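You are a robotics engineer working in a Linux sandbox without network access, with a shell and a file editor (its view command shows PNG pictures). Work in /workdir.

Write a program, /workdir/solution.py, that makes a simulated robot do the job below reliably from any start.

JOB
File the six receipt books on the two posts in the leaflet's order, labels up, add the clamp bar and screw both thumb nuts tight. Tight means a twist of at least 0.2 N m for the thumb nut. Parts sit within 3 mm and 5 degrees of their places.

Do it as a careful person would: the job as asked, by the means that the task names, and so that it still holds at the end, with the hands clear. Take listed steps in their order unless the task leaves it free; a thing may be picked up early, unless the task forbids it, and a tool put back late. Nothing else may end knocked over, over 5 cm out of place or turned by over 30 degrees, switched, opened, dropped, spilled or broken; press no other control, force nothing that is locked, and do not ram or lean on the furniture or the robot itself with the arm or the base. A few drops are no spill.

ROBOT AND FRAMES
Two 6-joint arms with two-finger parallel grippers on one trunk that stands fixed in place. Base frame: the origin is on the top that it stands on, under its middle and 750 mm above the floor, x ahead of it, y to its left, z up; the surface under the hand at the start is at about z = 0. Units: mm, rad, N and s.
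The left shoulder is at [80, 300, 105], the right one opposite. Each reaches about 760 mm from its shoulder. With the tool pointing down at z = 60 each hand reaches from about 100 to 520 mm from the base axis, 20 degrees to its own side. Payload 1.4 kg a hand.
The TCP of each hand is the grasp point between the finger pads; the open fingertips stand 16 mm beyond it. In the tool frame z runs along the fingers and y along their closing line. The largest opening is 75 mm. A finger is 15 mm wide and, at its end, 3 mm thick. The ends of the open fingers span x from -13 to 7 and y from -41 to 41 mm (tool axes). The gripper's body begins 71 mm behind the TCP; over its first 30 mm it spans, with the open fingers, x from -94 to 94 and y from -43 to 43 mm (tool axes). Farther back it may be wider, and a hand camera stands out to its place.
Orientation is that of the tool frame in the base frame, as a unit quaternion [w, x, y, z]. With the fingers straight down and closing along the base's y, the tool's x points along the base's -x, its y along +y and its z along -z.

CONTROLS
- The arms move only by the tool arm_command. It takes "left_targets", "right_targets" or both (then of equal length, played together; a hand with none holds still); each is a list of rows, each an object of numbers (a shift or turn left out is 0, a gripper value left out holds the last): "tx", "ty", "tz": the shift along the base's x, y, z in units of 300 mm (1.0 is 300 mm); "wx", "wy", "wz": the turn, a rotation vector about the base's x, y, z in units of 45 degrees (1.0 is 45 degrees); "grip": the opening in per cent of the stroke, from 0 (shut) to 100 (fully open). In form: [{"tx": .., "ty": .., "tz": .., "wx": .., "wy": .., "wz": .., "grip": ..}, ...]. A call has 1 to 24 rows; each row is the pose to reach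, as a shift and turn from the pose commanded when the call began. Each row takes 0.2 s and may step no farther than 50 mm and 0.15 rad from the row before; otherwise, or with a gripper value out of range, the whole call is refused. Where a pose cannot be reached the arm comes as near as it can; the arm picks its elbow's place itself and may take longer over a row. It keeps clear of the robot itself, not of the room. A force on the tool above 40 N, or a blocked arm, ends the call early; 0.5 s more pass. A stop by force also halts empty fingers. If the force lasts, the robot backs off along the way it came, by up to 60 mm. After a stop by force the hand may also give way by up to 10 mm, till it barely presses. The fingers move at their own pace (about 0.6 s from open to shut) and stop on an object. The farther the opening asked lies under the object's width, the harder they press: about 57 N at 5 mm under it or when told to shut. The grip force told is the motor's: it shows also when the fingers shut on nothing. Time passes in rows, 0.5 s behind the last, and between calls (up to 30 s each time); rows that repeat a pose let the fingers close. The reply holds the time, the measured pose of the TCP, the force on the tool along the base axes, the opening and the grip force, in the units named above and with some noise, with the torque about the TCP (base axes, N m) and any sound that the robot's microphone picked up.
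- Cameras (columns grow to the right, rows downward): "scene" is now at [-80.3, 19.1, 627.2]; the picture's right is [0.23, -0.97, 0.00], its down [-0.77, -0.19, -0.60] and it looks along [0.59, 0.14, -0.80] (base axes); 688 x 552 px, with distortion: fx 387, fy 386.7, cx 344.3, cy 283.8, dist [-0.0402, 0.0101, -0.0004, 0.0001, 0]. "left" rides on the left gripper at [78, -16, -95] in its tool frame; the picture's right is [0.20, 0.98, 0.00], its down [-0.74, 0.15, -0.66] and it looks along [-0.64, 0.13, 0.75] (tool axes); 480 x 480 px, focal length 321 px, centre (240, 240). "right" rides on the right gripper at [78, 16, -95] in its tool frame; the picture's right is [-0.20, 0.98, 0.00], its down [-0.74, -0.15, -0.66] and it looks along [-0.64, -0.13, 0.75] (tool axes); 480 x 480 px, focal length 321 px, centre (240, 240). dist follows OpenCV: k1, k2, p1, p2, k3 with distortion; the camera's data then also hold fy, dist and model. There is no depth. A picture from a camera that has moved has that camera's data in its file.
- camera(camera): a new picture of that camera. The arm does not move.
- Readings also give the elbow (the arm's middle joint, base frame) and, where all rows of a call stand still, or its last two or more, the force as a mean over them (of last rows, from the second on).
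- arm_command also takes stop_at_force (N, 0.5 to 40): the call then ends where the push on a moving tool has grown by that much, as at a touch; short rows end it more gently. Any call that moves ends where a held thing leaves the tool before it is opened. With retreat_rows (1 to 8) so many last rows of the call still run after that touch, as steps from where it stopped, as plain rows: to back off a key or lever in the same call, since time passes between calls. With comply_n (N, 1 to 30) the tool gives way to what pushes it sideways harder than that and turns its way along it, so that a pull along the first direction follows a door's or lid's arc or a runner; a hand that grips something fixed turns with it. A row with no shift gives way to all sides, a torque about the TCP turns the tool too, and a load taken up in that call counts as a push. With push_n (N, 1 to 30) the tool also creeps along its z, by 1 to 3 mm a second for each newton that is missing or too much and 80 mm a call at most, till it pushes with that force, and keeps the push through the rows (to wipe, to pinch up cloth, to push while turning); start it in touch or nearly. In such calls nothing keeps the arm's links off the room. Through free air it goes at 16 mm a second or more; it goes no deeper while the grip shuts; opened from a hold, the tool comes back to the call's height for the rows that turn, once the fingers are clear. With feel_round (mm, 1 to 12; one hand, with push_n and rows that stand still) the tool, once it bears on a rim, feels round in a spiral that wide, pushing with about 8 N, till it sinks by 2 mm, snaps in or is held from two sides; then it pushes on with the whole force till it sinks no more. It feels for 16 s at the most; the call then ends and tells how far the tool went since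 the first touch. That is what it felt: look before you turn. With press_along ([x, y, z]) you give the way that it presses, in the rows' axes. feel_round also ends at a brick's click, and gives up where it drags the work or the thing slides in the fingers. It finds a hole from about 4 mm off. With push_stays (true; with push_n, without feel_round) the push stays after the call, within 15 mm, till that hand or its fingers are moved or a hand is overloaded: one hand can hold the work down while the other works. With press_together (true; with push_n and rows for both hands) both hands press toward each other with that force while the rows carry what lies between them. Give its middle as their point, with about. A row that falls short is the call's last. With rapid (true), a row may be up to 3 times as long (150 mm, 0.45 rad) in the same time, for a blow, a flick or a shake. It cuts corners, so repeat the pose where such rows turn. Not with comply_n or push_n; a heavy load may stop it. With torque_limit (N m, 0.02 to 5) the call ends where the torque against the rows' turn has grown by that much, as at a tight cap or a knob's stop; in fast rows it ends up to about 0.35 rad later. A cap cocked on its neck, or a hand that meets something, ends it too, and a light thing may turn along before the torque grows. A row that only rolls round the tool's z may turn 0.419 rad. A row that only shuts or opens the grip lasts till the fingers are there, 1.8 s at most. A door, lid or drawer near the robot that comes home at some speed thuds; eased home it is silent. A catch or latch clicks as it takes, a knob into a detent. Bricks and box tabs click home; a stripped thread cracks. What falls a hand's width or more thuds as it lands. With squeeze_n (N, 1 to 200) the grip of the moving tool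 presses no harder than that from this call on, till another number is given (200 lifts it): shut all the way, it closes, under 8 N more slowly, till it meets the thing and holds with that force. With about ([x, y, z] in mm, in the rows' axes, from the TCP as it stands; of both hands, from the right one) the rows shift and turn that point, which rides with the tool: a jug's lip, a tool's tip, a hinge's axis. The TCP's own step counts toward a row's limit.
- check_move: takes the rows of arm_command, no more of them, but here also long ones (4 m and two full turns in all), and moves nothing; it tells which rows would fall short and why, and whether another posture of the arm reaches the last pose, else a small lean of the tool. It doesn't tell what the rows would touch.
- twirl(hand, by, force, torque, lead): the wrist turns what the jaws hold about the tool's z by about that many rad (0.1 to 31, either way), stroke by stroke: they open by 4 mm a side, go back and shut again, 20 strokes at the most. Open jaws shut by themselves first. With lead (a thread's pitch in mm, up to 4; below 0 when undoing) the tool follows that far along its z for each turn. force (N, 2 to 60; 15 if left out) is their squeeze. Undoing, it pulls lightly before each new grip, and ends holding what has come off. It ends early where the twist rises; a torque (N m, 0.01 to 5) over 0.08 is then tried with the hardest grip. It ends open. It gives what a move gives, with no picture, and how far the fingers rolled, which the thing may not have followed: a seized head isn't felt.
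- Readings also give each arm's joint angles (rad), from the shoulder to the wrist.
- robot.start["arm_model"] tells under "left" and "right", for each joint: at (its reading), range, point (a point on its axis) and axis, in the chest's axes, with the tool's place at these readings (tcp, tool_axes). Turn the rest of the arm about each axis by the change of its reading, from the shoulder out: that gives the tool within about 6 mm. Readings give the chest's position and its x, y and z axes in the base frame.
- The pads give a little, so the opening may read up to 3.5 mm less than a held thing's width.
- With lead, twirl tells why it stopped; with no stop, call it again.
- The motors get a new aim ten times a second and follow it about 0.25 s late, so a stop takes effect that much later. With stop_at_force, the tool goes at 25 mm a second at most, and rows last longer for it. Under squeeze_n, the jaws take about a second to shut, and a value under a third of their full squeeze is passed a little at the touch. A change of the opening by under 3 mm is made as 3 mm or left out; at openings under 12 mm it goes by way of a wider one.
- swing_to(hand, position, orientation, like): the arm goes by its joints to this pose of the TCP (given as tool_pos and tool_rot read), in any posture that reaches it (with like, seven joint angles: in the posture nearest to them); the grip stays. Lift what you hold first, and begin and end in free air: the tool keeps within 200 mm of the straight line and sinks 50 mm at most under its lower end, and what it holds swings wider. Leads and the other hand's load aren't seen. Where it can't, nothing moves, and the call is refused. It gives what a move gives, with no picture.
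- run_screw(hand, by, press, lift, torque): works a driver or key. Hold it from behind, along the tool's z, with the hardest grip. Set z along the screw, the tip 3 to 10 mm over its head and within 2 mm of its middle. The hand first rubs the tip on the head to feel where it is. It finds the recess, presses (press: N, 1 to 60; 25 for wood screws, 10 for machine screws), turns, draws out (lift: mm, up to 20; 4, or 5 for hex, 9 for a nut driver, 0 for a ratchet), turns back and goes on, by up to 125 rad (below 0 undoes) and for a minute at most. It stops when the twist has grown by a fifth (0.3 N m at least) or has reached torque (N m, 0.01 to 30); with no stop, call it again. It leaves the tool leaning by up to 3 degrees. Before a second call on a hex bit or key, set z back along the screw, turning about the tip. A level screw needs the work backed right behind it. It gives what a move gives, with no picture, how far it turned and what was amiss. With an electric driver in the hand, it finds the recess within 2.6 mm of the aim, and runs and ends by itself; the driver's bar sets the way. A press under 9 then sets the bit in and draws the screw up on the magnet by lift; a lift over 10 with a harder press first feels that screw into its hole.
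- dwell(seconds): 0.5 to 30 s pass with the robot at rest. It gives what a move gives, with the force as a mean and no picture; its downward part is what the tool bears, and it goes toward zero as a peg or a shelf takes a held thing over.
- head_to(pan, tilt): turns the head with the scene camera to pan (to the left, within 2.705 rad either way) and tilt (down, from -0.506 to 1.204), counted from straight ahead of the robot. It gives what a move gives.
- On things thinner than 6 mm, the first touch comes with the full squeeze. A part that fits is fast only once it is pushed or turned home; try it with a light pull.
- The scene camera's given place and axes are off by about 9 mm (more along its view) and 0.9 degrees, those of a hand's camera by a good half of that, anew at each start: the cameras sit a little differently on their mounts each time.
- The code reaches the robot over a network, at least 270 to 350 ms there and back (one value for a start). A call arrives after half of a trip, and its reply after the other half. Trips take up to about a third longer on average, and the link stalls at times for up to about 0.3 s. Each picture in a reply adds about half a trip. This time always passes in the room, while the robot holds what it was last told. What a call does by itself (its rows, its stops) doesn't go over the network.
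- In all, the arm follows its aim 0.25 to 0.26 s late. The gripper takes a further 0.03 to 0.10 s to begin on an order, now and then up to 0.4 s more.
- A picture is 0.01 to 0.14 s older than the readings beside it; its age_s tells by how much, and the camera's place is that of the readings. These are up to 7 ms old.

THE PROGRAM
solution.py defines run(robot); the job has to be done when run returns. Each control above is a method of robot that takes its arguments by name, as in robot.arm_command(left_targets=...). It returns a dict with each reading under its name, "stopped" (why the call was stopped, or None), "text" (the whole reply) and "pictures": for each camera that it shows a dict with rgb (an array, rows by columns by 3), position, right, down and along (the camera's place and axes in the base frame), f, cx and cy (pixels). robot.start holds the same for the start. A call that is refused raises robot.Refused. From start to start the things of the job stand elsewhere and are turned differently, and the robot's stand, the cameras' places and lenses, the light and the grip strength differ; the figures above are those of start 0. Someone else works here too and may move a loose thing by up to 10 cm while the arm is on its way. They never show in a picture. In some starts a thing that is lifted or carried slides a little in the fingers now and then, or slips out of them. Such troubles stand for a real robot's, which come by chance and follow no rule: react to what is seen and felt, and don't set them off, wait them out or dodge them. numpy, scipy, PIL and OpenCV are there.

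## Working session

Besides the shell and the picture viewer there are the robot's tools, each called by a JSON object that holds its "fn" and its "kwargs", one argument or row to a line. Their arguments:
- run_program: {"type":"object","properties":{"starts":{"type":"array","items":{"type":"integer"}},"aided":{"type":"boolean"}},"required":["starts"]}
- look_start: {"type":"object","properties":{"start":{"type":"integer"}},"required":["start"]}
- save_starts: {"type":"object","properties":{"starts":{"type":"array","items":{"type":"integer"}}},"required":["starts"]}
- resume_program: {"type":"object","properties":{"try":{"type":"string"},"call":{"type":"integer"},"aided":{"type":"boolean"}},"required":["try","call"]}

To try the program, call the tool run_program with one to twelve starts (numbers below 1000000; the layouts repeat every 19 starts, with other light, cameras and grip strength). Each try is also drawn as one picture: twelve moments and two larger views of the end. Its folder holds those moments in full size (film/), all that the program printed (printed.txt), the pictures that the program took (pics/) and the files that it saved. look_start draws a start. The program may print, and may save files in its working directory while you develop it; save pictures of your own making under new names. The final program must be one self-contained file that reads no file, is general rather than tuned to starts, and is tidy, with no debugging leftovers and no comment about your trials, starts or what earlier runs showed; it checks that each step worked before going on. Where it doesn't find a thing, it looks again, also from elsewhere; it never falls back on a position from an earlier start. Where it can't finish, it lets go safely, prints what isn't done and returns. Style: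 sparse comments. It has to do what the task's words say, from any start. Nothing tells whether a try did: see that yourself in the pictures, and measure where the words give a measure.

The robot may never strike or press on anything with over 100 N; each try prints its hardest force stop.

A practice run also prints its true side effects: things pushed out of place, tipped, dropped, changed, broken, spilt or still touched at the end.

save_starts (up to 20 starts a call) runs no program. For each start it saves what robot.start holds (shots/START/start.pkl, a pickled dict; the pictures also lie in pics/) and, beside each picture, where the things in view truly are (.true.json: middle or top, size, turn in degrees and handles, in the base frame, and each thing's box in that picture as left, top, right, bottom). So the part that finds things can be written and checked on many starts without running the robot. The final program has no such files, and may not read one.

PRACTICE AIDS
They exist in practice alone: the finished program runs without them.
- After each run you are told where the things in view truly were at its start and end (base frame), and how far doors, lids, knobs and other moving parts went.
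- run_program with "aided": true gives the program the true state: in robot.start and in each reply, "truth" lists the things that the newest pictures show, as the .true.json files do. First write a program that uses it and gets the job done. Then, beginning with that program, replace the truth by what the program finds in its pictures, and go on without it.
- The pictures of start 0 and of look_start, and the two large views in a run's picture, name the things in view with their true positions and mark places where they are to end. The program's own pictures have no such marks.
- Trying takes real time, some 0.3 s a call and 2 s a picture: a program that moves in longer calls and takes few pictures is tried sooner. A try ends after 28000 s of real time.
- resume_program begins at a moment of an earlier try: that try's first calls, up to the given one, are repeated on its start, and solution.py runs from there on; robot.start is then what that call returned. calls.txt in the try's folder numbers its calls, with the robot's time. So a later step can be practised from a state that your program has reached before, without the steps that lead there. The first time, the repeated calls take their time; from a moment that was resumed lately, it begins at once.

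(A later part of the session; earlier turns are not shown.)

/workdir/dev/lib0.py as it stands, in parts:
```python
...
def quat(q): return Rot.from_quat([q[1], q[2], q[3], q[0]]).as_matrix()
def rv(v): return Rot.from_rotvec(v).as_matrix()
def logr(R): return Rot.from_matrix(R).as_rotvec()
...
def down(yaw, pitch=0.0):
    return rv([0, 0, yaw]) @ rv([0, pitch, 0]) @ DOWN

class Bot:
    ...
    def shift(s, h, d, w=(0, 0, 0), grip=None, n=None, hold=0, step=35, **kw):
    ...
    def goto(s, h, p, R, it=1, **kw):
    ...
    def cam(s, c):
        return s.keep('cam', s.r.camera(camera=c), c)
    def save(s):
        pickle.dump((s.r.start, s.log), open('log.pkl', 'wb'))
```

View /workdir/pics/a.png

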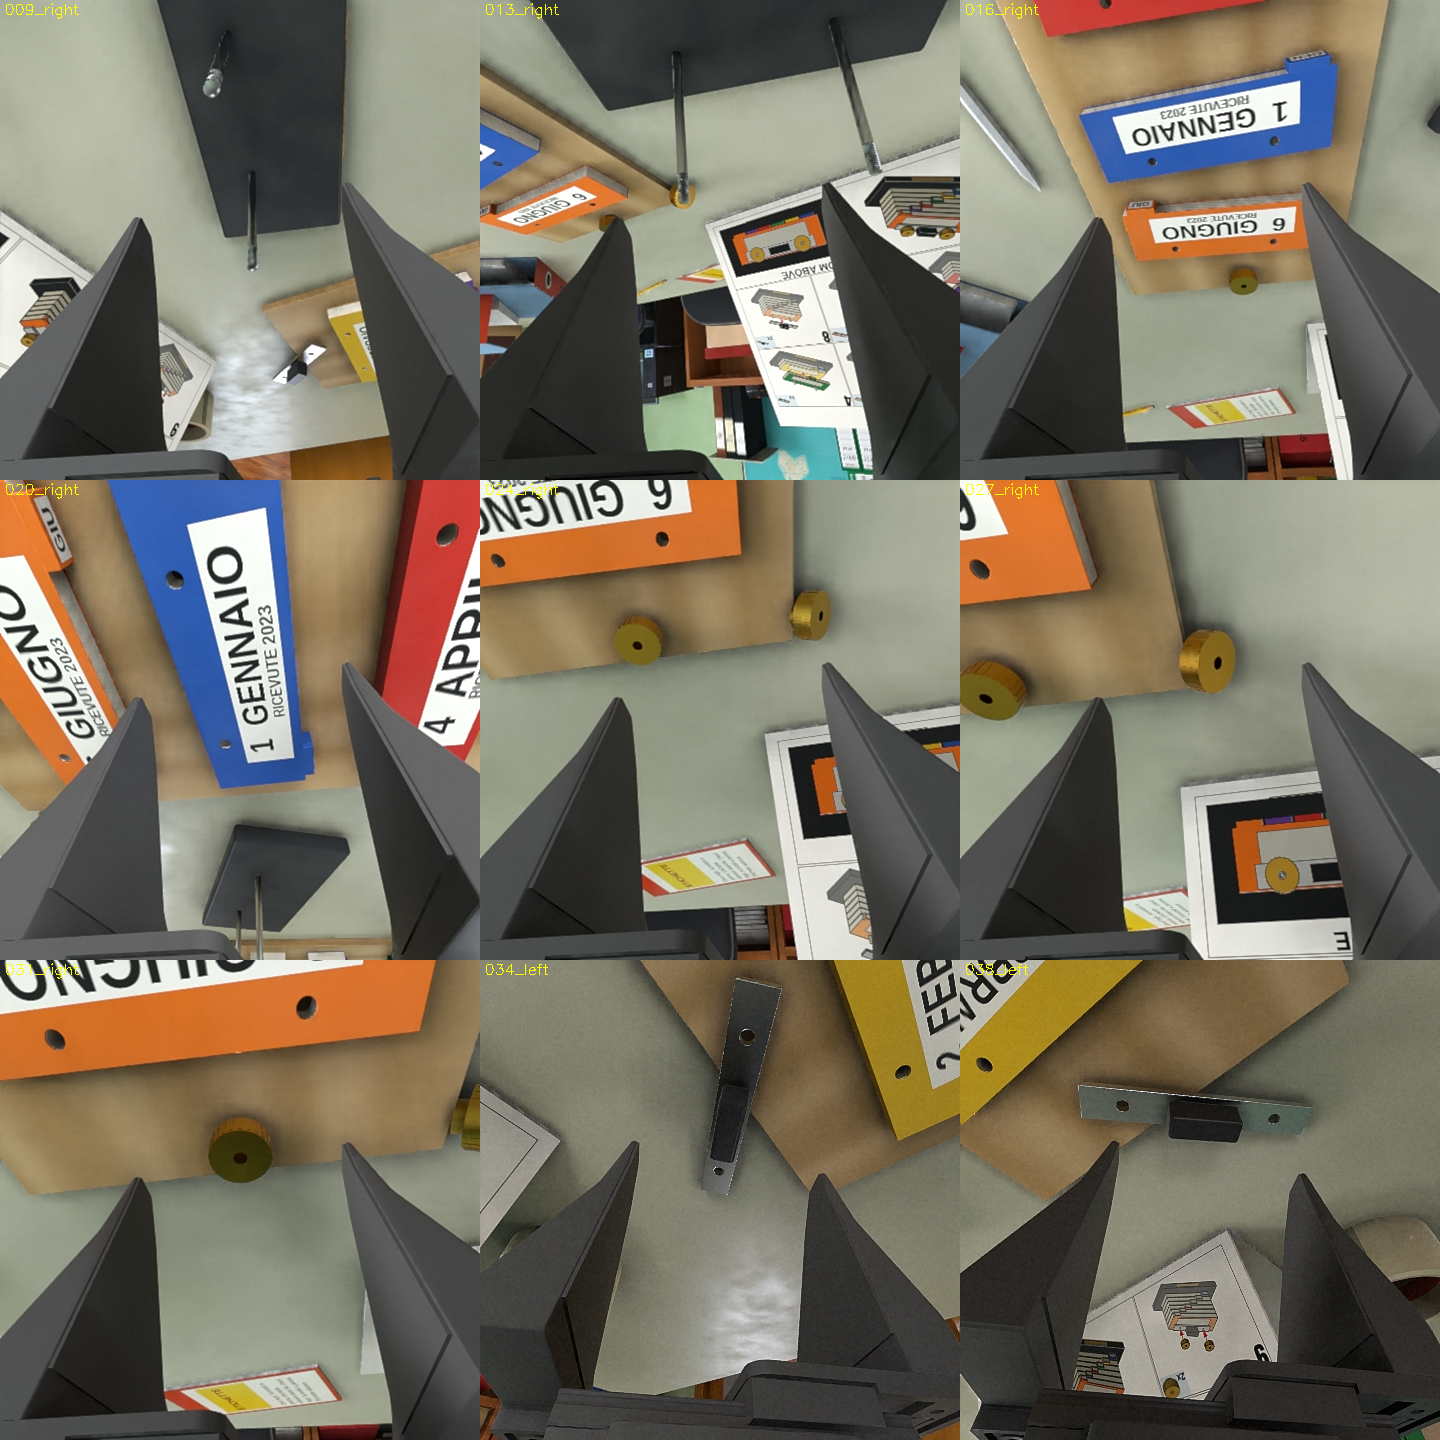

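```bash
cd /workdir; cat > dev/crop.py <<'EOF'
import sys,cv2,numpy as np
# usage: crop.py out cols size file,x,y,r ...
out,cols,sz=sys.argv[1],int(sys.argv[2]),int(sys.argv[3])
ims=[]
for a in sys.argv[4:]:
    f,x,y,r=a.split(',');x,y,r=int(x),int(y),int(r)
    im=cv2.copyMakeBorder(cv2.imread(f),r,r,r,r,0)[y:y+2*r,x:x+2*r]
    ims.append(cv2.resize(im,(sz,sz),interpolation=cv2.INTER_CUBIC))
while len(ims)%cols: ims.append(ims[0]*0)
cv2.imwrite(out,np.vstack([np.hstack(ims[i:i+cols]) for i in range(0,len(ims),cols)]))
EOF
P=runs/003_start4/pics; python3 dev/crop.py pics/a.png 3 400 $P/009_right.png,215,70,40 $P/009_right.png,252,240,40 $P/013_right.png,390,150,40 $P/013_right.png,203,180,40 $P/027_right.png,247,182,40 $P/020_right.png,175,100,40
```

```text
(no output)
```

View /workdir/pics/a.png

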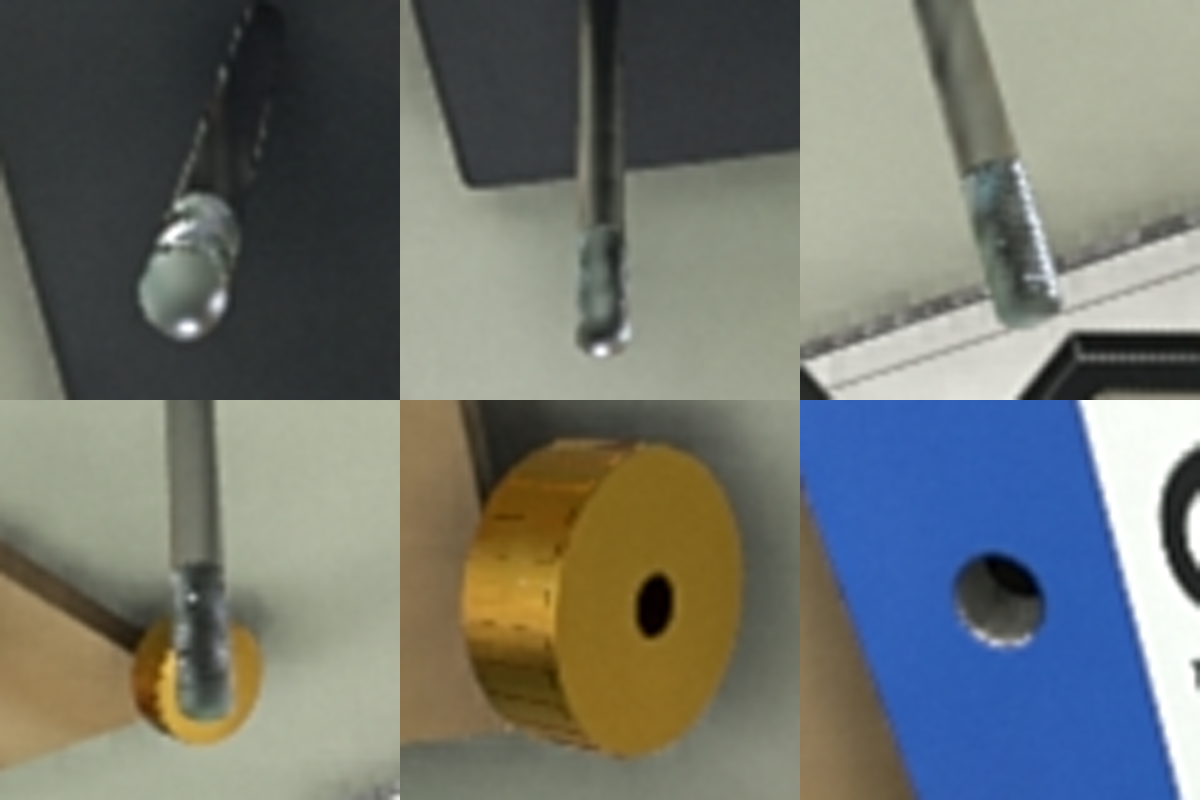

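```bash
cd /workdir; cat > dev/kin0.py <<'EOF'
import numpy as np,pickle,sys
sys.path.insert(0,'/workdir/dev')
from lib0 import *
class Kin:
    def __init__(s,m,chest):
        k=[0,1,3,4,5,6]
        s.q0=np.array(m['at'])[k]; s.lim=np.array(m['range'])[k]
        s.P=np.array(m['point'])[k]+chest; s.A=np.array(m['axis'])[k]; s.A/=np.linalg.norm(s.A,axis=1)[:,None]
        s.p=np.array(m['tcp'])+chest
        U,_,V=np.linalg.svd(np.array(m['tool_axes']).T); s.R=U@V
    def fk(s,q,jac=False):
        R=np.eye(3);t=np.zeros(3);ax=[];pt=[]
        for i in range(6):
            ax.append(R@s.A[i]);pt.append(R@s.P[i]+t)
            r=cv2.Rodrigues(s.A[i]*(q[i]-s.q0[i]))[0]
            t=t+R@(s.P[i]-r@s.P[i]);R=R@r
        p=R@s.p+t
        if jac:
            ax=np.array(ax);pt=np.array(pt)
            return p,R@s.R,np.vstack([np.cross(ax,p-pt).T,ax.T]),ax,pt
        return p,R@s.R
    def ik(s,p,R,q=None):
        q=s.q0.copy() if q is None else q.copy()
        for _ in range(40):
            p1,R1,J,_,_=s.fk(q,True)
            e=np.r_[p-p1,200*logr(R@R1.T)];J[3:]*=200
            if np.linalg.norm(e)<0.05:break
            d=np.linalg.solve(J.T@J+20*np.eye(6),J.T@e)
            q=q+d*min(1,0.4/np.abs(d).max())
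        return q,np.linalg.norm(e)
if __name__=='__main__':
    st,log=pickle.load(open('/workdir/runs/003_start4/log.pkl','rb'))
    K={h:Kin(st['arm_model'][h],np.array(st['chest position'])) for h in('left','right')}
    for k,e,r in log[:45]:
        if k=='move':
            h=e[0];q=np.array(r[h+'_joint angles'])[[0,1,3,4,5,6]]
            p,R=K[h].fk(q)
            print(h,q,np.round(p-r[h+'_tool_pos'],1),np.round(np.degrees(logr(R@quat(r[h+'_tool_rot']).T)),2),r[h+'_wrist_force'])
    k=K['right']
    for roll in (0,60,90,115):
        print('roll',roll)
        for z in (10,60,90,105,120,130,140,160):
            ok=[]
            for r in range(60,560,5):
                R=down(np.radians(roll)); p=np.array([60+r,-300,z])+R[:,0]*44
                q,e=k.ik(p,R)
                if e<0.5 and (q>k.lim[:,0]).all() and (q<k.lim[:,1]).all(): ok.append(r)
            print('  z',z,'roll-axis radius',(ok[0],ok[-1],len(ok)==(ok[-1]-ok[0])//5+1) if ok else None)
        break
EOF
python3 dev/kin0.py
```

```text
left [0.009 0.456 1.18  1.531 1.567 0.009] [-0.1 -0.3 -0.2] [0.02 0.08 0.01] [-2.1, 0.8, -0.5]
right [0.007 0.466 1.178 1.527 1.567 0.007] [-0.1  0.1 -0.1] [-0.02 -0.04  0.01] [-3.3, 1.3, -2.6]
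right [ 0.38   0.501  1.117  1.532  1.564 -0.206] [ 0.2 -0.4 -0.2] [ 0.02 -0.06 -0.13] [-9.3, -4.3, -5.5]
right [ 0.449  0.515  1.098  1.527  1.566 -0.257] [ 0.2  0.1 -0.2] [-0.07  0.02  0.07] [-2.8, -1.2, -1.5]
right [ 0.794  0.66   0.946  1.524  1.573 -0.394] [ 0.2 -0.2 -0.1] [ 0.01  0.01 -0.  ] [5.9, 5.0, 2.4]
right [ 0.796  0.661  0.944  1.525  1.573 -0.393] [0.2 0.4 0.1] [ 0.07 -0.09  0.05] [-2.4, -2.0, -1.3]
right [0.867 0.244 1.539 1.19  2.039 1.204] [ 0.5 -0.1  0. ] [-0.04 -0.08 -0.1 ] [4.4, 5.8, 2.5]
right [0.876 0.237 1.543 1.197 2.044 1.216] [-0.2 -0.3 -0.2] [ 0.01 -0.04  0.02] [2.0, 1.7, 0.4]
right [0.089 0.033 1.768 1.337 1.573 0.101] [-0.1 -0.  -0.1] [0.01 0.   0.01] [1.4, 0.5, -0.1]
right [0.094 0.052 1.751 1.34  1.576 0.094] [ 0.3  0.  -0.5] [ 0.04 -0.07  0.12] [-2.1, -0.2, -1.7]
right [ 2.760e-01 -2.000e-03  2.128e+00  1.028e+00  1.569e+00 -1.293e+00] [-0.2  0.4 -0.3] [-0.01 -0.03  0.07] [3.0, 0.0, 0.6]
right [ 0.278 -0.009  2.14   1.009  1.571 -1.295] [ 0.   0.1 -0.2] [ 0.02  0.06 -0.03] [1.5, -0.2, 1.3]
right [0.185 0.703 0.974 1.463 1.571 0.168] [0.1 0.3 0.2] [ 0.01  0.01 -0.05] [-9.7, -1.1, -2.7]
right [0.183 0.709 0.962 1.47  1.571 0.188] [-0.2 -0.3 -0.6] [-0.    0.07  0.07] [-3.6, -0.1, -1.3]
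right [0.274 0.808 0.977 1.353 1.571 0.283] [-0.   0.1  0.3] [-0.07  0.02  0.07] [-0.6, -0.5, 0.8]
right [0.281 0.819 0.977 1.353 1.571 0.279] [-0.   0.1 -0.5] [-0.01  0.05  0.01] [-11.3, -2.9, -2.8]
right [0.082 0.705 1.185 1.262 1.578 0.08 ] [-0.3 -0.1  0.2] [-0.11  0.09  0.01] [12.5, 0.2, 1.5]
right [0.073 0.705 1.176 1.264 1.571 0.075] [-0.1  0.1 -0.2] [ 0.09 -0.04  0.01] [-2.6, 1.0, -2.3]
left [0.012 0.642 1.19  1.306 1.566 0.709] [-0.   0.2 -0.3] [0.   0.02 0.06] [-0.5, 0.3, 0.2]
left [0.021 0.648 1.189 1.306 1.571 0.716] [ 0.2  0.2 -0.9] [0.01 0.08 0.05] [5.6, 0.3, 0.6]
left [ 0.164  0.646  1.203  1.297  1.578 -0.696] [-0.2  0.2 -0. ] [0.04 0.12 0.02] [11.5, -1.5, 1.3]
left [ 0.161  0.648  1.189  1.309  1.573 -0.709] [-0.2 -0.  -0.8] [ 0.11  0.13 -0.05] [-8.9, 1.0, -2.3]
left [ 0.14   0.581  1.03   1.531  1.573 -0.293] [ 0.2 -0.2 -0.2] [-0.01 -0.08  0.02] [9.9, -2.2, 3.4]
left [ 0.138  0.567  1.031  1.534  1.574 -0.269] [ 0.3  0.2 -0.3] [-0.01  0.04  0.  ] [2.3, -0.2, 1.9]
left [ 0.136  0.567  1.028  1.538  1.574 -0.271] [-0.1  0.5 -0. ] [-0.02 -0.02  0.  ] [-3.2, 0.0, -1.8]
left [ 0.136  0.565  1.033  1.527  1.574 -0.271] [0.1 0.1 0. ] [ 0.01 -0.02  0.12] [2.2, 0.4, 0.7]
left [ 0.136  0.567  1.03   1.529  1.574 -0.271] [-0.1  0.  -0.2] [0.02 0.03 0.  ] [-2.5, 1.4, -1.7]
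left [ 0.134  0.574  1.016  1.531  1.574 -0.272] [-0.1 -0.2 -0.6] [ 0.03 -0.02  0.06] [3.5, -2.2, 1.7]
left [ 0.134  0.572  1.023  1.531  1.574 -0.272] [-0.3  0.1 -0.1] [0.02 0.04 0.06] [3.1, -0.9, 1.1]
left [ 0.134  0.571  1.031  1.529  1.574 -0.272] [ 0.2  0.5 -0.5] [0.12 0.07 0.06] [-1.3, -0.5, -2.9]
left [ 0.134  0.567  1.035  1.531  1.573 -0.272] [-0.3 -0.1 -0. ] [-0.05  0.1   0.06] [2.0, -0.5, -0.2]
left [ 0.134  0.562  1.042  1.529  1.573 -0.272] [ 0.1  0.6 -0.4] [-0.05  0.1   0.06] [5.7, -1.0, 2.0]
left [ 0.134  0.552  1.059  1.527  1.573 -0.272] [ 0.1  0.1 -0.7] [0.03 0.03 0.06] [4.0, -1.3, 1.8]
left [ 0.136  0.543  1.073  1.522  1.573 -0.272] [ 0.   0.2 -0.5] [0.03 0.03 0.06] [6.9, -1.9, 3.4]
roll 0
  z 10 roll-axis radius (60, 510, True)
  z 60 roll-axis radius (60, 485, True)
  z 90 roll-axis radius (70, 465, True)
  z 105 roll-axis radius (85, 450, True)
  z 120 roll-axis radius (100, 430, True)
  z 130 roll-axis radius (115, 420, True)
  z 140 roll-axis radius (130, 405, True)
  z 160 roll-axis radius (170, 365, True)
```

View /workdir/runs/003_start4/film.png

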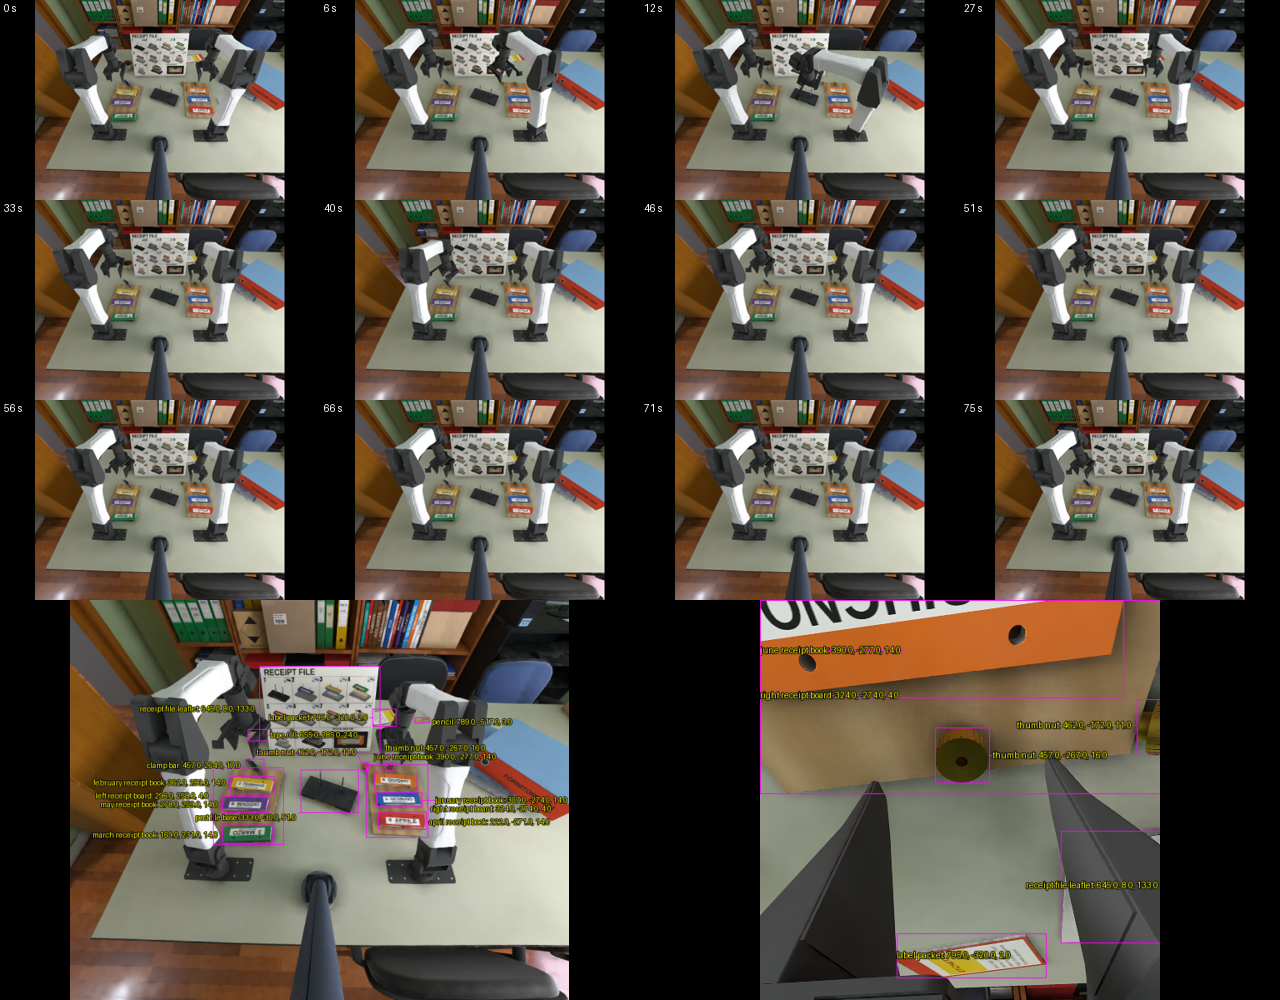

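```bash
cd /workdir; cat > dev/meas.py <<'EOF'
import cv2,numpy as np,sys
from scipy.optimize import least_squares
K=np.array([[321.2,0,240],[0,321.2,240],[0,0,1]])
im=cv2.imread('runs/003_start4/pics/016_right.png')
# book x: reading direction; y: toward holes
uv=np.array([[377,62],[119,115],[150,183],[373,146]],float) # FL FR BR BL
def res(x):
    W=x[6];P=np.array([[-75,-W/2,0],[75,-W/2,0],[75,W/2,0],[-75,W/2,0]])
    return (cv2.projectPoints(P,x[:3],x[3:6],K,None)[0][:,0]-uv).ravel()
P=np.array([[-75,-23,0],[75,-23,0],[75,23,0],[-75,23,0]],float)
_,r,t=cv2.solvePnP(P,uv,K,None,flags=cv2.SOLVEPNP_IPPE)
s=least_squares(res,np.r_[r.ravel(),t.ravel(),46]);print(s.x,s.fun)
R=cv2.Rodrigues(s.x[:3])[0];t=s.x[3:6]
S=7
H=K@np.c_[R[:,0],R[:,1],t]@np.array([[1/S,0,-85],[0,-1/S,35],[0,0,1]])
o=cv2.warpPerspective(im,H,(170*S,75*S),flags=cv2.WARP_INVERSE_MAP|cv2.INTER_CUBIC)
for x in range(-80,81,10): cv2.line(o,((x+85)*S,0),((x+85)*S,12),(0,0,0));cv2.putText(o,str(x),((x+85)*S-10,25),0,.4,(0,0,0))
for y in range(-30,31,10): cv2.line(o,(0,(35-y)*S),(12,(35-y)*S),(0,0,0));cv2.putText(o,str(y),(14,(35-y)*S+4),0,.4,(0,0,0))
cv2.imwrite('pics/a.png',o)
EOF
python3 dev/meas.py
```

```text
[ -0.26517901  -2.81577672  -1.04098857   4.35084021 -67.36158509
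 198.41235572  48.0549351 ] [ 0.34405067 -0.39652472  0.3769254   0.36439155 -0.37404422 -0.201211
 -0.45935618  0.27405748]
```

View /workdir/pics/a.png

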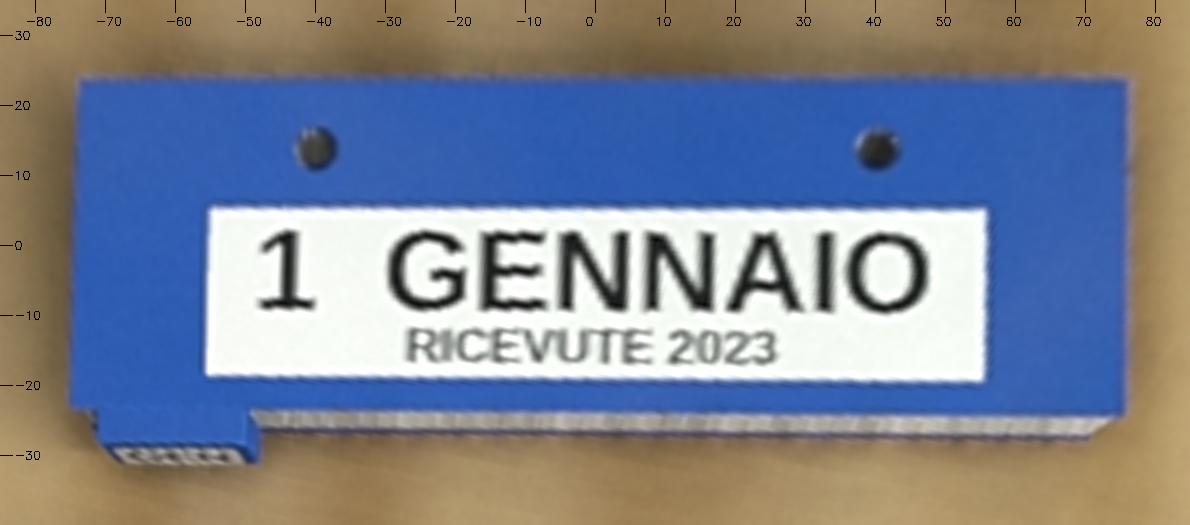

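```bash
cd /workdir; cat dev/kin0.py | sed '/^if __name__/,$d' | grep -v "sys.path\|from lib0" > /tmp/k.py; cat dev/lib0.py /tmp/k.py > solution.py; cat >> solution.py <<'EOF'

def run(robot):
    b = Bot(robot)
    K={h:Kin(robot.start['arm_model'][h],np.array(robot.start['chest position'])) for h in('left','right')}
    def ok(h,p,R):
        q,e=K[h].ik(np.array(p,float),R); return e<0.5 and (q>K[h].lim[:,0]+0.05).all() and (q<K[h].lim[:,1]-0.05).all()
    try:
        rng=np.random.default_rng(0)
        n=0
        while n<30:
            yaw=rng.uniform(-1.7,1.7); pitch=rng.uniform(-0.3,0.45); z=rng.uniform(70,150)
            R=down(yaw,pitch)@rv([rng.uniform(-0.3,0.3),0,0])
            ax=R@np.array([-0.45,-0.1,0.88]); tgt=np.array([339+rng.uniform(-40,40),-310+rng.uniform(-30,30),20])
            c=tgt-ax*(z+75)/-ax[2]; p=c-R@[78,16,-95]
            if p[2]<75 or not ok('right',p,R): continue
            n+=1
            b.goto('right',p,R); b.cam('right')
        b.goto('right',[339,-310,100],down(np.radians(90)),it=2); b.cam('right')
        for ax in range(3):
            for s in (1,1,1,-1,-1,-1,-1,-1,-1,1,1,1):
                d=np.zeros(3); d[ax]=3*s; b.shift('right',d); b.cam('right')
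        R=down(np.radians(19),-0.3)
        b.goto('right',[350,-60,135],R,it=2); b.cam('right')
        b.goto('right',[405.6,-24.8,135],R,it=2); b.cam('right')
        b.goto('right',[405.6,-24.8,65],R,it=2); b.cam('right')
        print(b.shift('right',[0,0,0],grip=0,n=2)['text']); b.cam('right'); b.cam('scene')
        for i in range(4):
            rep=b.shift('right',[-30,0,0],n=3); print(rep['right_tool_pos'],rep['right_wrist_force'],rep['right_ft_torque'],rep['stopped'])
        b.cam('right')
        for i in range(3):
            rep=b.shift('right',[0,0,0],[0,0,0.3],n=3); print(rep['right_tool_pos'],rep['right_wrist_force'],rep['right_ft_torque'],rep['stopped'])
        b.cam('right')
        b.shift('right',[0,0,0],grip=100,n=2)
        b.shift('right',[0,0,70]); b.cam('right'); b.cam('scene')
    finally:
        b.save()
EOF
```

```text
(no output)
```

{"fn": "run_program", "kwargs": {
  "starts": [6],
  "aided": true
}}

```text
start 6: the program ran to its end; ended at 190 s after 163 calls; force stops 0; side effects: none; picture: runs/004_start6/film.png
truly, at the start (base frame, mm): post file base middle [448.0, -25.0, 51.0], turned 19.0 degrees; january receipt book middle [339.0, -310.0, 14.0], turned -79.0 degrees; february receipt book middle [416.0, 187.0, 14.0], turned -94.0 degrees; march receipt book middle [256.0, 232.0, 14.0], turned 92.0 degrees; april receipt book middle [256.0, -324.0, 14.0], turned -82.0 degrees; may receipt book middle [332.0, 190.0, 14.0], turned -89.0 degrees; june receipt book middle [421.0, -297.0, 14.0], turned -83.0 degrees; clamp bar middle [481.0, 184.0, 18.0], turned -92.0 degrees; thumb nut middle [511.0, -276.0, 11.0], turned -3.0 degrees; thumb nut middle [515.0, -241.0, 8.0], turned 155.0 degrees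; right receipt board middle [357.0, -307.0, 4.0], turned -81.0 degrees; left receipt board middle [351.0, 189.0, 4.0], turned -92.0 degrees; ballpoint pen middle [321.0, -470.0, 4.0], turned -172.0 degrees; tape roll middle [705.0, 235.0, 24.0], turned 180.0 degrees; receipt file leaflet middle [690.0, -38.0, 133.0], turned -91.0 degrees
truly, at the end (base frame, mm): post file base middle [366.0, -19.0, 51.0], turned 16.0 degrees; january receipt book middle [339.0, -310.0, 14.0], turned -79.0 degrees; february receipt book middle [416.0, 187.0, 14.0], turned -94.0 degrees; march receipt book middle [256.0, 232.0, 14.0], turned 92.0 degrees; april receipt book middle [256.0, -324.0, 14.0], turned -82.0 degrees; may receipt book middle [332.0, 190.0, 14.0], turned -89.0 degrees; june receipt book middle [421.0, -297.0, 14.0], turned -83.0 degrees; clamp bar middle [481.0, 184.0, 18.0], turned -92.0 degrees; thumb nut middle [511.0, -276.0, 11.0], turned -3.0 degrees; thumb nut middle [515.0, -241.0, 8.0], turned 155.0 degrees; left receipt board middle [351.0, 189.0, 4.0], turned -92.0 degrees; right receipt board middle [357.0, -307.0, 4.0], turned -81.0 degrees; tape roll middle [705.0, 235.0, 24.0], turned 180.0 degrees; receipt file leaflet middle [690.0, -38.0, 133.0], turned -91.0 degrees
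truly, parts that move: file cover turns from 0 (shut) to 178 (open) degrees: -0 at the start, -0 to -0 on the way, -0 at the end
 -1.4] [0.4 0.  0.5] None t 59.6
goto right [ 362.5 -322.4   84.2] err [-1.7  0.   1.5] [ 0.6 -0.1 -0.4] None t 63.5
goto right [ 313.9 -310.5   78.8] err [ 2.1  1.3 -0.5] [0.4 0.4 0.2] None t 69.1
goto right [ 336.9 -350.1  142.7] err [ 0.4 -1.   0.3] [ 0.1  0.1 -0.1] None t 74.2
goto right [ 307.4 -308.2  131.5] err [-0.5 -0.1  0.3] [-0.1  0.1  0.3] None t 76.7
goto right [ 352.2 -283.8   80.7] err [0.5 0.1 1.5] [-0.4 -0.4  0.1] None t 81.2
goto right [ 368.2 -321.4   90.1] err [ 0.  -0.8 -1.8] [-0.3 -0.4 -0.6] None t 88.3
goto right [ 309.5 -346.9  111.2] err [-0.1  0.4 -0.2] [-0.5  0.2  0.5] None t 93.1
goto right [ 276.3 -313.1  155.3] err [-0.7  0.5  0.8] [ 0.3  0.3 -0.5] None t 97.2
goto right [ 296.6 -314.1  137.4] err [-1.2 -0.6 -0.7] [-0.3 -0.3  0.1] None t 99.1
goto right [ 291.7 -347.   120.6] err [1.  0.6 2.4] [ 0.1 -0.4  0.7] None t 102.5
goto right [ 339 -310  100] err [ 0.3 -0.2 -1.6] [ 0.1  0.2 -0.3] None t 107.0
goto right [350 -60 135] err [0.6 0.3 1.6] [0.2 0.2 0. ] None t 166.7
goto right [405.6 -24.8 135. ] err [ 0.4  0.2 -0.9] [ 0.1 -0.2 -0.2] None t 169.5
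goto right [405.6 -24.8  65. ] err [-0.6 -0.9 -1.7] [-0.3  0.1  0.1] None t 172.3
time: 174.4
left_tool_pos: [397.6, 296.5, 109.6]
left_tool_rot: [-0.011, 0.0, 1.0, -0.003]
left_wrist_force: [0.2, 0.5, 0.2]
left_mean force: [-0.17, -0.42, -0.17]
left_ft_torque: [0.02, 0.01, -0.01]
left_opening: 75.0
left_grasp_force: 0.1
left_joint angles: [0.007, 0.45, 0.0, 1.335, 1.379, 1.566, 0.007]
left_elbow: [194.8, 298.9, 343.1]
right_tool_pos: [405.3, -28.4, 64.8]
right_tool_rot: [0.146, -0.162, 0.976, 0.019]
right_wrist_force: [-2.4, -1.0, -0.8]
right_mean force: [0.03, 0.27, -0.21]
right_ft_torque: [0.06, -0.11, -0.02]
right_opening: 4.4
right_grasp_force: 58.4
right_joint angles: [0.675, 0.571, 0.0, 1.316, 0.979, 1.679, 0.33]
right_elbow: [187.0, -198.0, 327.0]
right joints allow a turn about the tool's z of: [1.745, -2.443]
chest position: [-0.0, 0.0, 105.0]
chest axes: [[1.0, 0.0, 0.0], [0.0, 1.0, 0.0], [0.0, 0.0, 1.0]]
head pan, tilt: [-0.199, 0.827]
[402.6, -26.8, 64.8] [14.1, 6.1, -0.1] [-0.06, 0.54, 0.12] None
[382.4, -24.8, 64.4] [13.1, 3.4, 0.0] [0.16, 0.32, -0.04] None
[352.7, -22.9, 64.2] [10.8, 2.7, 0.2] [0.14, 0.23, -0.02] None
[321.2, -21.0, 64.5] [10.6, 2.3, 1.0] [0.13, 0.28, 0.03] None
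[320.4, -19.8, 65.1] [7.9, 0.8, -0.1] [0.43, -0.09, -0.25] None
[319.9, -18.3, 66.0] [7.7, 0.2, -0.4] [0.5, 0.11, -0.16] None
[319.8, -16.5, 67.1] [7.1, -0.5, -4.6] [0.33, 0.56, -0.27] None
```

```bash
cd /workdir; cat > dev/cols.py <<'EOF'
import cv2,numpy as np,pickle,json,sys
sys.path.insert(0,'dev')
from lib0 import *
def proj(p,P):
    R=np.array([p['right'],p['down'],p['along']]);c=(np.atleast_2d(P)-p['position'])@R.T
    K=np.array([[p['f'],0,p['cx']],[0,p.get('fy',p['f']),p['cy']],[0,0,1]])
    return cv2.projectPoints(c,np.zeros(3),np.zeros(3),K,np.array(p.get('dist',[0.]*5)))[0][:,0]
for s in range(19):
    st=pickle.load(open(f'shots/{s}/start.pkl','rb'));p=st['pictures']['scene'];im=p['rgb']
    tr=json.load(open(f'shots/{s}/pics/000_scene.true.json'))['things']
    uv=proj(p,[[x,y,0] for x in (100,140,180) for y in (-80,-40,0,40,80)]).astype(int)
    tab=np.median(im[uv[:,1].clip(0,551),uv[:,0]],0)
    out=f'{s:2d} f{p["f"]:.0f} {st["pictures"]["left"]["f"]:.0f} {st["pictures"]["right"]["f"]:.0f} tab {tab.astype(int)} '
    for n in ['january','february','march','april','may','june','right receipt board']:
        for t in tr:
            if t['name'].startswith(n):
                l,a,r,b=t['box'];c=im[max(a,0):b,max(l,0):r].reshape(-1,3).astype(np.float32)/tab*np.array([160,163,140])
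                h=cv2.cvtColor(c[None].astype(np.float32)/255,cv2.COLOR_RGB2HSV)[0]
                H0={'january':220,'february':48,'march':150,'april':0,'may':270,'june':22}.get(n,33)
                m=(np.abs((h[:,0]-H0+180)%360-180)<14)&(h[:,1]>(0.6 if H0 in(48,22) else 0.4 if H0!=33 else 0.25))
                if H0==33: m&=h[:,1]<0.6
                if m.sum()>20:
                    q=h[m];q=q[q[:,1]>=np.median(q[:,1])] if H0!=33 else q
                    out+=f'{n[:3]} {np.median((q[:,0]+20)%360-20):.0f},{np.median(q[:,1]):.2f},{np.median(q[:,2]):.2f} '
    print(out)
EOF
python3 dev/cols.py; P=runs/004_start6/pics; ls $P | grep png | tail -9
```

```text
 0 f387 321 321 tab [149 145 114] jan 219,0.71,0.70 feb 47,0.81,0.69 mar 139,0.66,0.42 apr 4,0.76,0.77 may 267,0.49,0.44 jun 25,0.82,0.89 rig 37,0.44,0.63 
 1 f292 321 321 tab [135 140 123] jan 219,0.73,0.68 feb 46,0.82,0.74 mar 138,0.56,0.43 apr 4,0.76,0.81 may 269,0.50,0.46 jun 25,0.82,0.82 rig 36,0.44,0.63 
 2 f318 321 321 tab [177 163 134] jan 219,0.68,0.59 feb 46,0.77,0.70 mar 138,0.62,0.42 apr 5,0.76,0.67 may 269,0.45,0.43 jun 25,0.81,0.75 rig 36,0.45,0.57 
 3 f301 321 321 tab [156 156 135] jan 219,0.70,0.59 feb 46,0.79,0.70 mar 139,0.64,0.42 apr 4,0.74,0.66 may 272,0.45,0.41 jun 25,0.80,0.76 rig 37,0.43,0.55 
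 4 f284 321 321 tab [162 167 148] jan 219,0.68,0.62 feb 47,0.77,0.70 mar 139,0.64,0.41 apr 4,0.73,0.73 may 266,0.47,0.44 jun 24,0.78,0.78 rig 37,0.43,0.58 
 5 f329 321 321 tab [142 141 117] jan 219,0.70,0.66 feb 46,0.79,0.65 mar 139,0.65,0.39 apr 4,0.74,0.76 may 268,0.50,0.41 jun 24,0.80,0.80 rig 35,0.43,0.63 
 6 f339 321 321 tab [124 122 103] jan 219,0.73,0.72 feb 47,0.82,0.78 mar 140,0.67,0.44 apr 3,0.75,0.87 may 267,0.51,0.52 jun 24,0.82,0.88 rig 36,0.43,0.63 
 7 f384 321 321 tab [158 164 140] jan 219,0.71,0.65 feb 47,0.79,0.74 mar 141,0.64,0.46 apr 4,0.74,0.77 may 265,0.50,0.51 jun 24,0.80,0.76 rig 36,0.43,0.58 
 8 f377 321 321 tab [129 127  99] jan 219,0.71,0.68 feb 47,0.82,0.79 mar 139,0.65,0.47 apr 4,0.76,0.79 may 266,0.50,0.53 jun 24,0.85,0.76 rig 36,0.43,0.63 
 9 f379 321 321 tab [149 146 114] jan 219,0.71,0.60 feb 47,0.82,0.62 mar 139,0.64,0.41 apr 5,0.77,0.68 may 267,0.49,0.42 jun 25,0.82,0.77 rig 36,0.45,0.55 
10 f352 321 321 tab [140 145 128] jan 219,0.71,0.65 feb 46,0.80,0.68 mar 140,0.65,0.41 apr 3,0.74,0.76 may 269,0.49,0.43 jun 24,0.80,0.75 rig 36,0.43,0.63 
11 f315 321 321 tab [171 170 149] jan 219,0.69,0.56 feb 46,0.79,0.55 mar 139,0.65,0.35 apr 4,0.75,0.65 may 270,0.45,0.32 jun 25,0.81,0.77 rig 36,0.44,0.55 
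12 f385 321 321 tab [158 164 144] jan 218,0.71,0.62 feb 46,0.81,0.61 mar 139,0.66,0.37 apr 4,0.75,0.71 may 268,0.47,0.38 jun 25,0.81,0.80 rig 37,0.44,0.59 
13 f290 321 321 tab [155 153 126] jan 220,0.69,0.67 feb 47,0.78,0.68 mar 139,0.63,0.41 apr 4,0.74,0.79 may 267,0.48,0.47 jun 24,0.80,0.82 rig 35,0.43,0.61 
14 f358 321 321 tab [133 134 110] jan 219,0.68,0.46 feb 47,0.78,0.77 mar 138,0.61,0.42 apr 4,0.75,0.67 may 265,0.48,0.49 jun 24,0.82,0.61 rig 36,0.44,0.60 
15 f290 321 321 tab [176 172 149] jan 218,0.69,0.57 feb 47,0.76,0.65 mar 138,0.62,0.42 apr 5,0.74,0.66 may 270,0.45,0.41 jun 25,0.81,0.74 rig 39,0.43,0.58 
16 f310 321 321 tab [138 131 100] jan 220,0.70,0.68 feb 47,0.78,0.76 mar 139,0.64,0.43 apr 4,0.74,0.78 may 266,0.49,0.51 jun 24,0.79,0.82 rig 36,0.42,0.61 
17 f341 321 321 tab [176 170 141] jan 219,0.70,0.59 feb 48,0.82,0.60 mar 138,0.65,0.38 apr 5,0.76,0.71 may 268,0.48,0.37 jun 25,0.84,0.73 rig 37,0.45,0.56 
18 f290 321 321 tab [149 147 125] jan 219,0.70,0.57 feb 45,0.79,0.54 mar 137,0.68,0.29 apr 4,0.76,0.67 may 271,0.48,0.34 jun 24,0.84,0.77 rig 36,0.45,0.60 
165_right.png
168_right.png
171_right.png
173_right.png
175_scene.png
180_right.png
185_right.png
188_right.png
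189_scene.png
```

```bash
cd /workdir; cat > dev/vis0.py <<'EOF'
import numpy as np, cv2
from lib0 import *
from scipy.optimize import least_squares
def pose(R,p):
    T=np.eye(4);T[:3,:3]=R;T[:3,3]=p;return T
def inv(T): return pose(T[:3,:3].T,-T[:3,:3].T@T[:3,3])
def app(T,P): return P@T[:3,:3].T+T[:3,3]
def ortho(R):
    U,_,V=np.linalg.svd(R);return U@V
def step(x): return pose(cv2.Rodrigues(np.array(x[3:6],float))[0],x[:3])
HUES=[219,47,139,4,268,25]; SATS=[.70,.79,.64,.75,.48,.81]
class View:
    def __init__(s,pic,gain=(1,1,1)):
        s.rgb=pic['rgb'];s.img=cv2.GaussianBlur(s.rgb.astype(np.float32)*np.float32(gain),(0,0),0.6)
        s.hsv=cv2.cvtColor(s.img/255,cv2.COLOR_RGB2HSV)
        s.f=np.array([pic['f'],pic.get('fy',pic['f'])]);s.c=np.array([pic['cx'],pic['cy']])-0.5
        s.T=pose(ortho(np.array([pic['right'],pic['down'],pic['along']]).T),pic['position'])
        s.h,s.w=s.rgb.shape[:2]
    def pix(s,P): return P[...,:2]/np.maximum(P[...,2:],1)*s.f+s.c
    def cover(s,k):
        dh=np.abs((s.hsv[...,0]-HUES[k]+180)%360-180); w=[25,11,30,11,25,10][k]
        lo=[.35,.55,.3,.45,.22,.58][k]
        return np.clip((w-dh)/4+.5,0,1)*np.clip((s.hsv[...,1]-lo)/.1+.5,0,1)*np.clip(s.hsv[...,2]/.06-1,0,1)
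def line(a,b,n,gap=3.0,trim=1.5):
    a,b=np.array(a,float),np.array(b,float);L=np.linalg.norm(b-a);t=(b-a)/L
    u=np.linspace(trim,L-trim,max(2,int(L/gap)))
    return np.c_[a+u[:,None]*t,np.tile(t,(len(u),1)),np.tile(n,(len(u),1))]
def circle(c,r,sign,n=12):
    a=np.arange(n)*2*np.pi/n;N=np.c_[np.cos(a),np.sin(a),0*a]
    return np.c_[c+r*N,-N[:,1],N[:,0],0*a,sign*N]
def book_edges(k,eye,g=(55.5,-19,5,24,3.25,14,75)):
    lx,l0,l1,W,r,hy,L=g;t=-60+24*k
    zb=-12 if eye[1]>W else 0
    E=[line([-lx,l0,0],[lx,l0,0],[0,-1,0]),line([-lx,l1,0],[lx,l1,0],[0,1,0]),
       line([-lx,l0,0],[-lx,l1,0],[-1,0,0],2),line([lx,l0,0],[lx,l1,0],[1,0,0],2),
       circle([-40,hy,0],r,1),circle([40,hy,0],r,1),
       line([-L,W,zb],[L,W,zb],[0,-1,0]),line([-L,-W,0],[-L,W,0],[1,0,0]),line([L,-W,0],[L,W,0],[-1,0,0]),
       line([-L,-W,0],[L,-W,0],[0,1,0])]
    cls=np.concatenate([np.full(len(e),i) for i,e in enumerate(E)]);E=np.vstack(E)
    keep=~((cls==9)&(np.abs(E[:,0]-t)<18))
    return E[keep],cls[keep]
def find_edges(v,T,E,member,rng):
    uv=v.pix(app(T,E[:,:3]));t=v.pix(app(T,E[:,:3]+0.3*E[:,3:6]))-uv;t/=np.linalg.norm(t,axis=1)[:,None]+1e-9
    n=np.c_[-t[:,1],t[:,0]];n*=np.sign(((v.pix(app(T,E[:,:3]+0.3*E[:,6:9]))-uv)*n).sum(1))[:,None]
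    s=np.arange(-rng-2,rng+2.1,0.5)
    G=(uv[:,None]+s[None,:,None]*n[:,None]).astype(np.float32)
    c=sum(cv2.remap(v.img,G+np.float32(a*t[:,None]),None,cv2.INTER_LINEAR,borderMode=cv2.BORDER_REPLICATE) for a in(-1,0,1))/3
    m=cv2.remap(member,G,None,cv2.INTER_LINEAR,borderMode=cv2.BORDER_REPLICATE)
    g=np.linalg.norm(c[:,2:]-c[:,:-2],axis=2)
    sc=g[:,3:-3]*m[:,8:]*(1-0.9*m[:,:-8])
    i=(sc*np.exp(-0.5*(s[4:-4]/(rng+.5))**2)).argmax(1);a=np.arange(len(E));best=sc[a,i]
    w=g[a[:,None],i[:,None]+np.arange(7)];w=np.maximum(w-0.55*w.max(1)[:,None],0)+1e-9
    d=s[4:-4][i]+(w*np.arange(-3,4)).sum(1)/w.sum(1)*0.5
    q=uv+d[:,None]*n
    wt=np.clip((best-4)/12,0,1)*(q>3).all(1)*(q<[v.w-4,v.h-4]).all(1)
    return q,n,wt
def fit(v,T,model,member,ranges=(12,8,5,3,2,2),prior=None):
    T0=T.copy()
    for rng in ranges:
        E,cls=model(inv(T)[:3,3]);q,n,wt=find_edges(v,T,E,member,rng)
        for it in range(4):
            f=lambda x:((v.pix(app(T@step(x),E[:,:3]))-q)*n).sum(1)
            r=f(np.zeros(6));J=np.array([(f(np.eye(6)[i]*h)-r)/h for i,h in enumerate([.01]*3+[1e-4]*3)]).T
            w=wt/(1+(r/max(0.4,rng/(2+it)*.8))**2)**2
            H=J.T@(J*w[:,None])+np.diag([1e-3]*3+[rng*30]*3)
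            T=T@step(-np.linalg.solve(H,J.T@(w*r)))
    return T,dict(E=E,cls=cls,q=q,n=n,w=w,r=r,H=H)
EOF
cat > dev/t1.py <<'EOF'
import sys;sys.path.insert(0,'dev')
from vis0 import *
st,log=pickle.load(open('runs/004_start6/log.pkl','rb'))
B={0:(339,-310,-79),3:(256,-324,-82),5:(421,-297,-83)}
out=[];last=st;ims=[]
for kind,e,r in log:
    if kind=='move': last=r
    elif e=='right' and len(out)<67:
        v=View(r['pictures']['right']);res={}
        for k,(x,y,a) in B.items():
            W=pose(rv([0,0,np.radians(a)]),[x,y,20]);T=inv(v.T)@W;m=v.cover(k)
            best=None
            for dx in(-10,0,10):
              for dy in(-10,0,10):
                T1,o=fit(v,pose(np.eye(3),[dx,dy,0])@T,lambda e:book_edges(k,e),m,(12,6,3))
                if best is None or o['w'].sum()>best[1]['w'].sum(): best=T1,o
            res[k]=fit(v,best[0],lambda e:book_edges(k,e),m,(3,2,2))
        out.append((last,v.T,res))
        T,o=res[0];D=v.T@T
        if len(out)<32:print(len(out),[int(res[k][1]['w'].sum()) for k in B],np.round(D[:3,3],1),np.round(np.degrees(logr(D[:3,:3]@rv([0,0,np.radians(79)]))),1),round(np.sqrt((o['w']*o['r']**2).sum()/o['w'].sum()),2))
pickle.dump(out,open('/tmp/cal.pkl','wb'))
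for c in range(10):
    print(c,[ (k,round(sum((o[2][k][1]['w']*o[2][k][1]['r'])[o[2][k][1]['cls']==c].sum() for o in out[:30])/sum(o[2][k][1]['w'][o[2][k][1]['cls']==c].sum() for o in out[:30]),2)) for k in B])
EOF
time python3 dev/t1.py
```

```text
1 [139, 0, 133] [ 334.9 -317.    23. ] [-0.7  1.   0.7] 0.19
2 [154, 0, 124] [ 334.2 -316.5   28.8] [-0.8  1.8  0.9] 0.15
3 [155, 91, 162] [ 332.8 -319.3   25.1] [-0.5  1.7  1.1] 0.17
4 [148, 61, 149] [ 336.3 -319.    23. ] [-1.   1.4  0.5] 0.17
5 [144, 117, 151] [ 333.9 -317.8   23. ] [-0.7  1.8  0.9] 0.19
6 [132, 96, 106] [ 335.5 -300.9   27.4] [1.1 2.  0.7] 0.16
7 [144, 123, 130] [ 330.6 -308.9   22.1] [0.1 2.5 1.1] 0.19
8 [142, 110, 132] [ 331.4 -311.5   21.8] [0.2 2.6 1. ] 0.18
9 [119, 57, 123] [ 334.2 -305.4   26.8] [2.3 2.1 1. ] 0.21
10 [157, 88, 141] [ 342.9 -320.8   23.4] [-1.7  1.   0.6] 0.11
11 [141, 59, 97] [ 336.7 -300.    24.5] [0.9 2.4 0.7] 0.15
12 [159, 125, 135] [ 329.3 -308.2   23.2] [0.5 2.4 1.2] 0.15
13 [162, 65, 152] [ 340.9 -319.6   22.4] [-1.6  1.8  0.5] 0.12
14 [141, 18, 144] [ 339.6 -321.8   30. ] [-1.9  4.3  0.9] 0.1
15 [155, 97, 170] [ 342.1 -320.8   24. ] [-2.4  1.   0.2] 0.17
16 [155, 94, 144] [ 346.3 -317.4   23.2] [-2.2  1.2  0.7] 0.17
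17 [153, 92, 149] [ 340.9 -319.9   22.4] [-2.   1.2  0.1] 0.18
18 [126, 54, 159] [ 343.  -319.7   27.9] [-1.2  0.   0.7] 0.15
19 [136, 82, 169] [ 340.  -319.5   21.4] [-1.7  1.5  0.2] 0.17
20 [143, 141, 121] [ 329.4 -317.    17.6] [-0.3  2.4  1.3] 0.17
21 [150, 82, 107] [ 344.  -319.7   27.4] [-2.7  1.4  0.9] 0.16
22 [138, 85, 69] [ 334.  -304.5   24.5] [1.  2.7 0.7] 0.17
23 [137, 121, 162] [ 338.9 -322.4   24.1] [-1.9  2.2  0.1] 0.14
24 [152, 85, 150] [ 334.  -319.3   21.4] [-0.9  1.5  0.5] 0.18
25 [131, 108, 86] [ 334.8 -303.8   23. ] [-1.4  9.1  0.6] 0.13
26 [134, 74, 124] [ 345.7 -318.8   27.8] [-2.6  1.   0.7] 0.17
27 [153, 93, 152] [ 330.8 -308.3   20.9] [0.2 1.7 0.8] 0.17
28 [152, 121, 159] [ 338.8 -322.6   21.8] [-1.8  1.1  0.3] 0.18
29 [148, 116, 143] [ 341.4 -322.5   22.7] [-1.9  1.   0.2] 0.17
30 [164, 103, 161] [ 331.4 -314.7   17.7] [-0.7  2.1  0.4] 0.15
31 [145, 72, 136] [ 344.  -319.1   22.8] [-1.7  1.2  0.7] 0.13
0 [(0, np.float64(-0.19)), (3, np.float64(-0.11)), (5, np.float64(-0.11))]
1 [(0, np.float64(-0.13)), (3, np.float64(-0.04)), (5, np.float64(-0.28))]
2 [(0, np.float64(0.05)), (3, np.float64(0.01)), (5, np.float64(0.05))]
3 [(0, np.float64(0.03)), (3, np.float64(-0.03)), (5, np.float64(0.06))]
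4 [(0, np.float64(0.1)), (3, np.float64(0.12)), (5, np.float64(0.14))]
5 [(0, np.float64(0.12)), (3, np.float64(0.13)), (5, np.float64(0.15))]
6 [(0, np.float64(-0.02)), (3, np.float64(-0.02)), (5, np.float64(-0.04))]
7 [(0, np.float64(0.01)), (3, np.float64(-0.01)), (5, np.float64(0.01))]
8 [(0, np.float64(-0.01)), (3, np.float64(-0.03)), (5, np.float64(0.03))]
9 [(0, np.float64(-0.04)), (3, np.float64(-0.07)), (5, np.float64(-0.04))]
real	0m12.205s
user	0m12.252s
sys	0m0.164s
```

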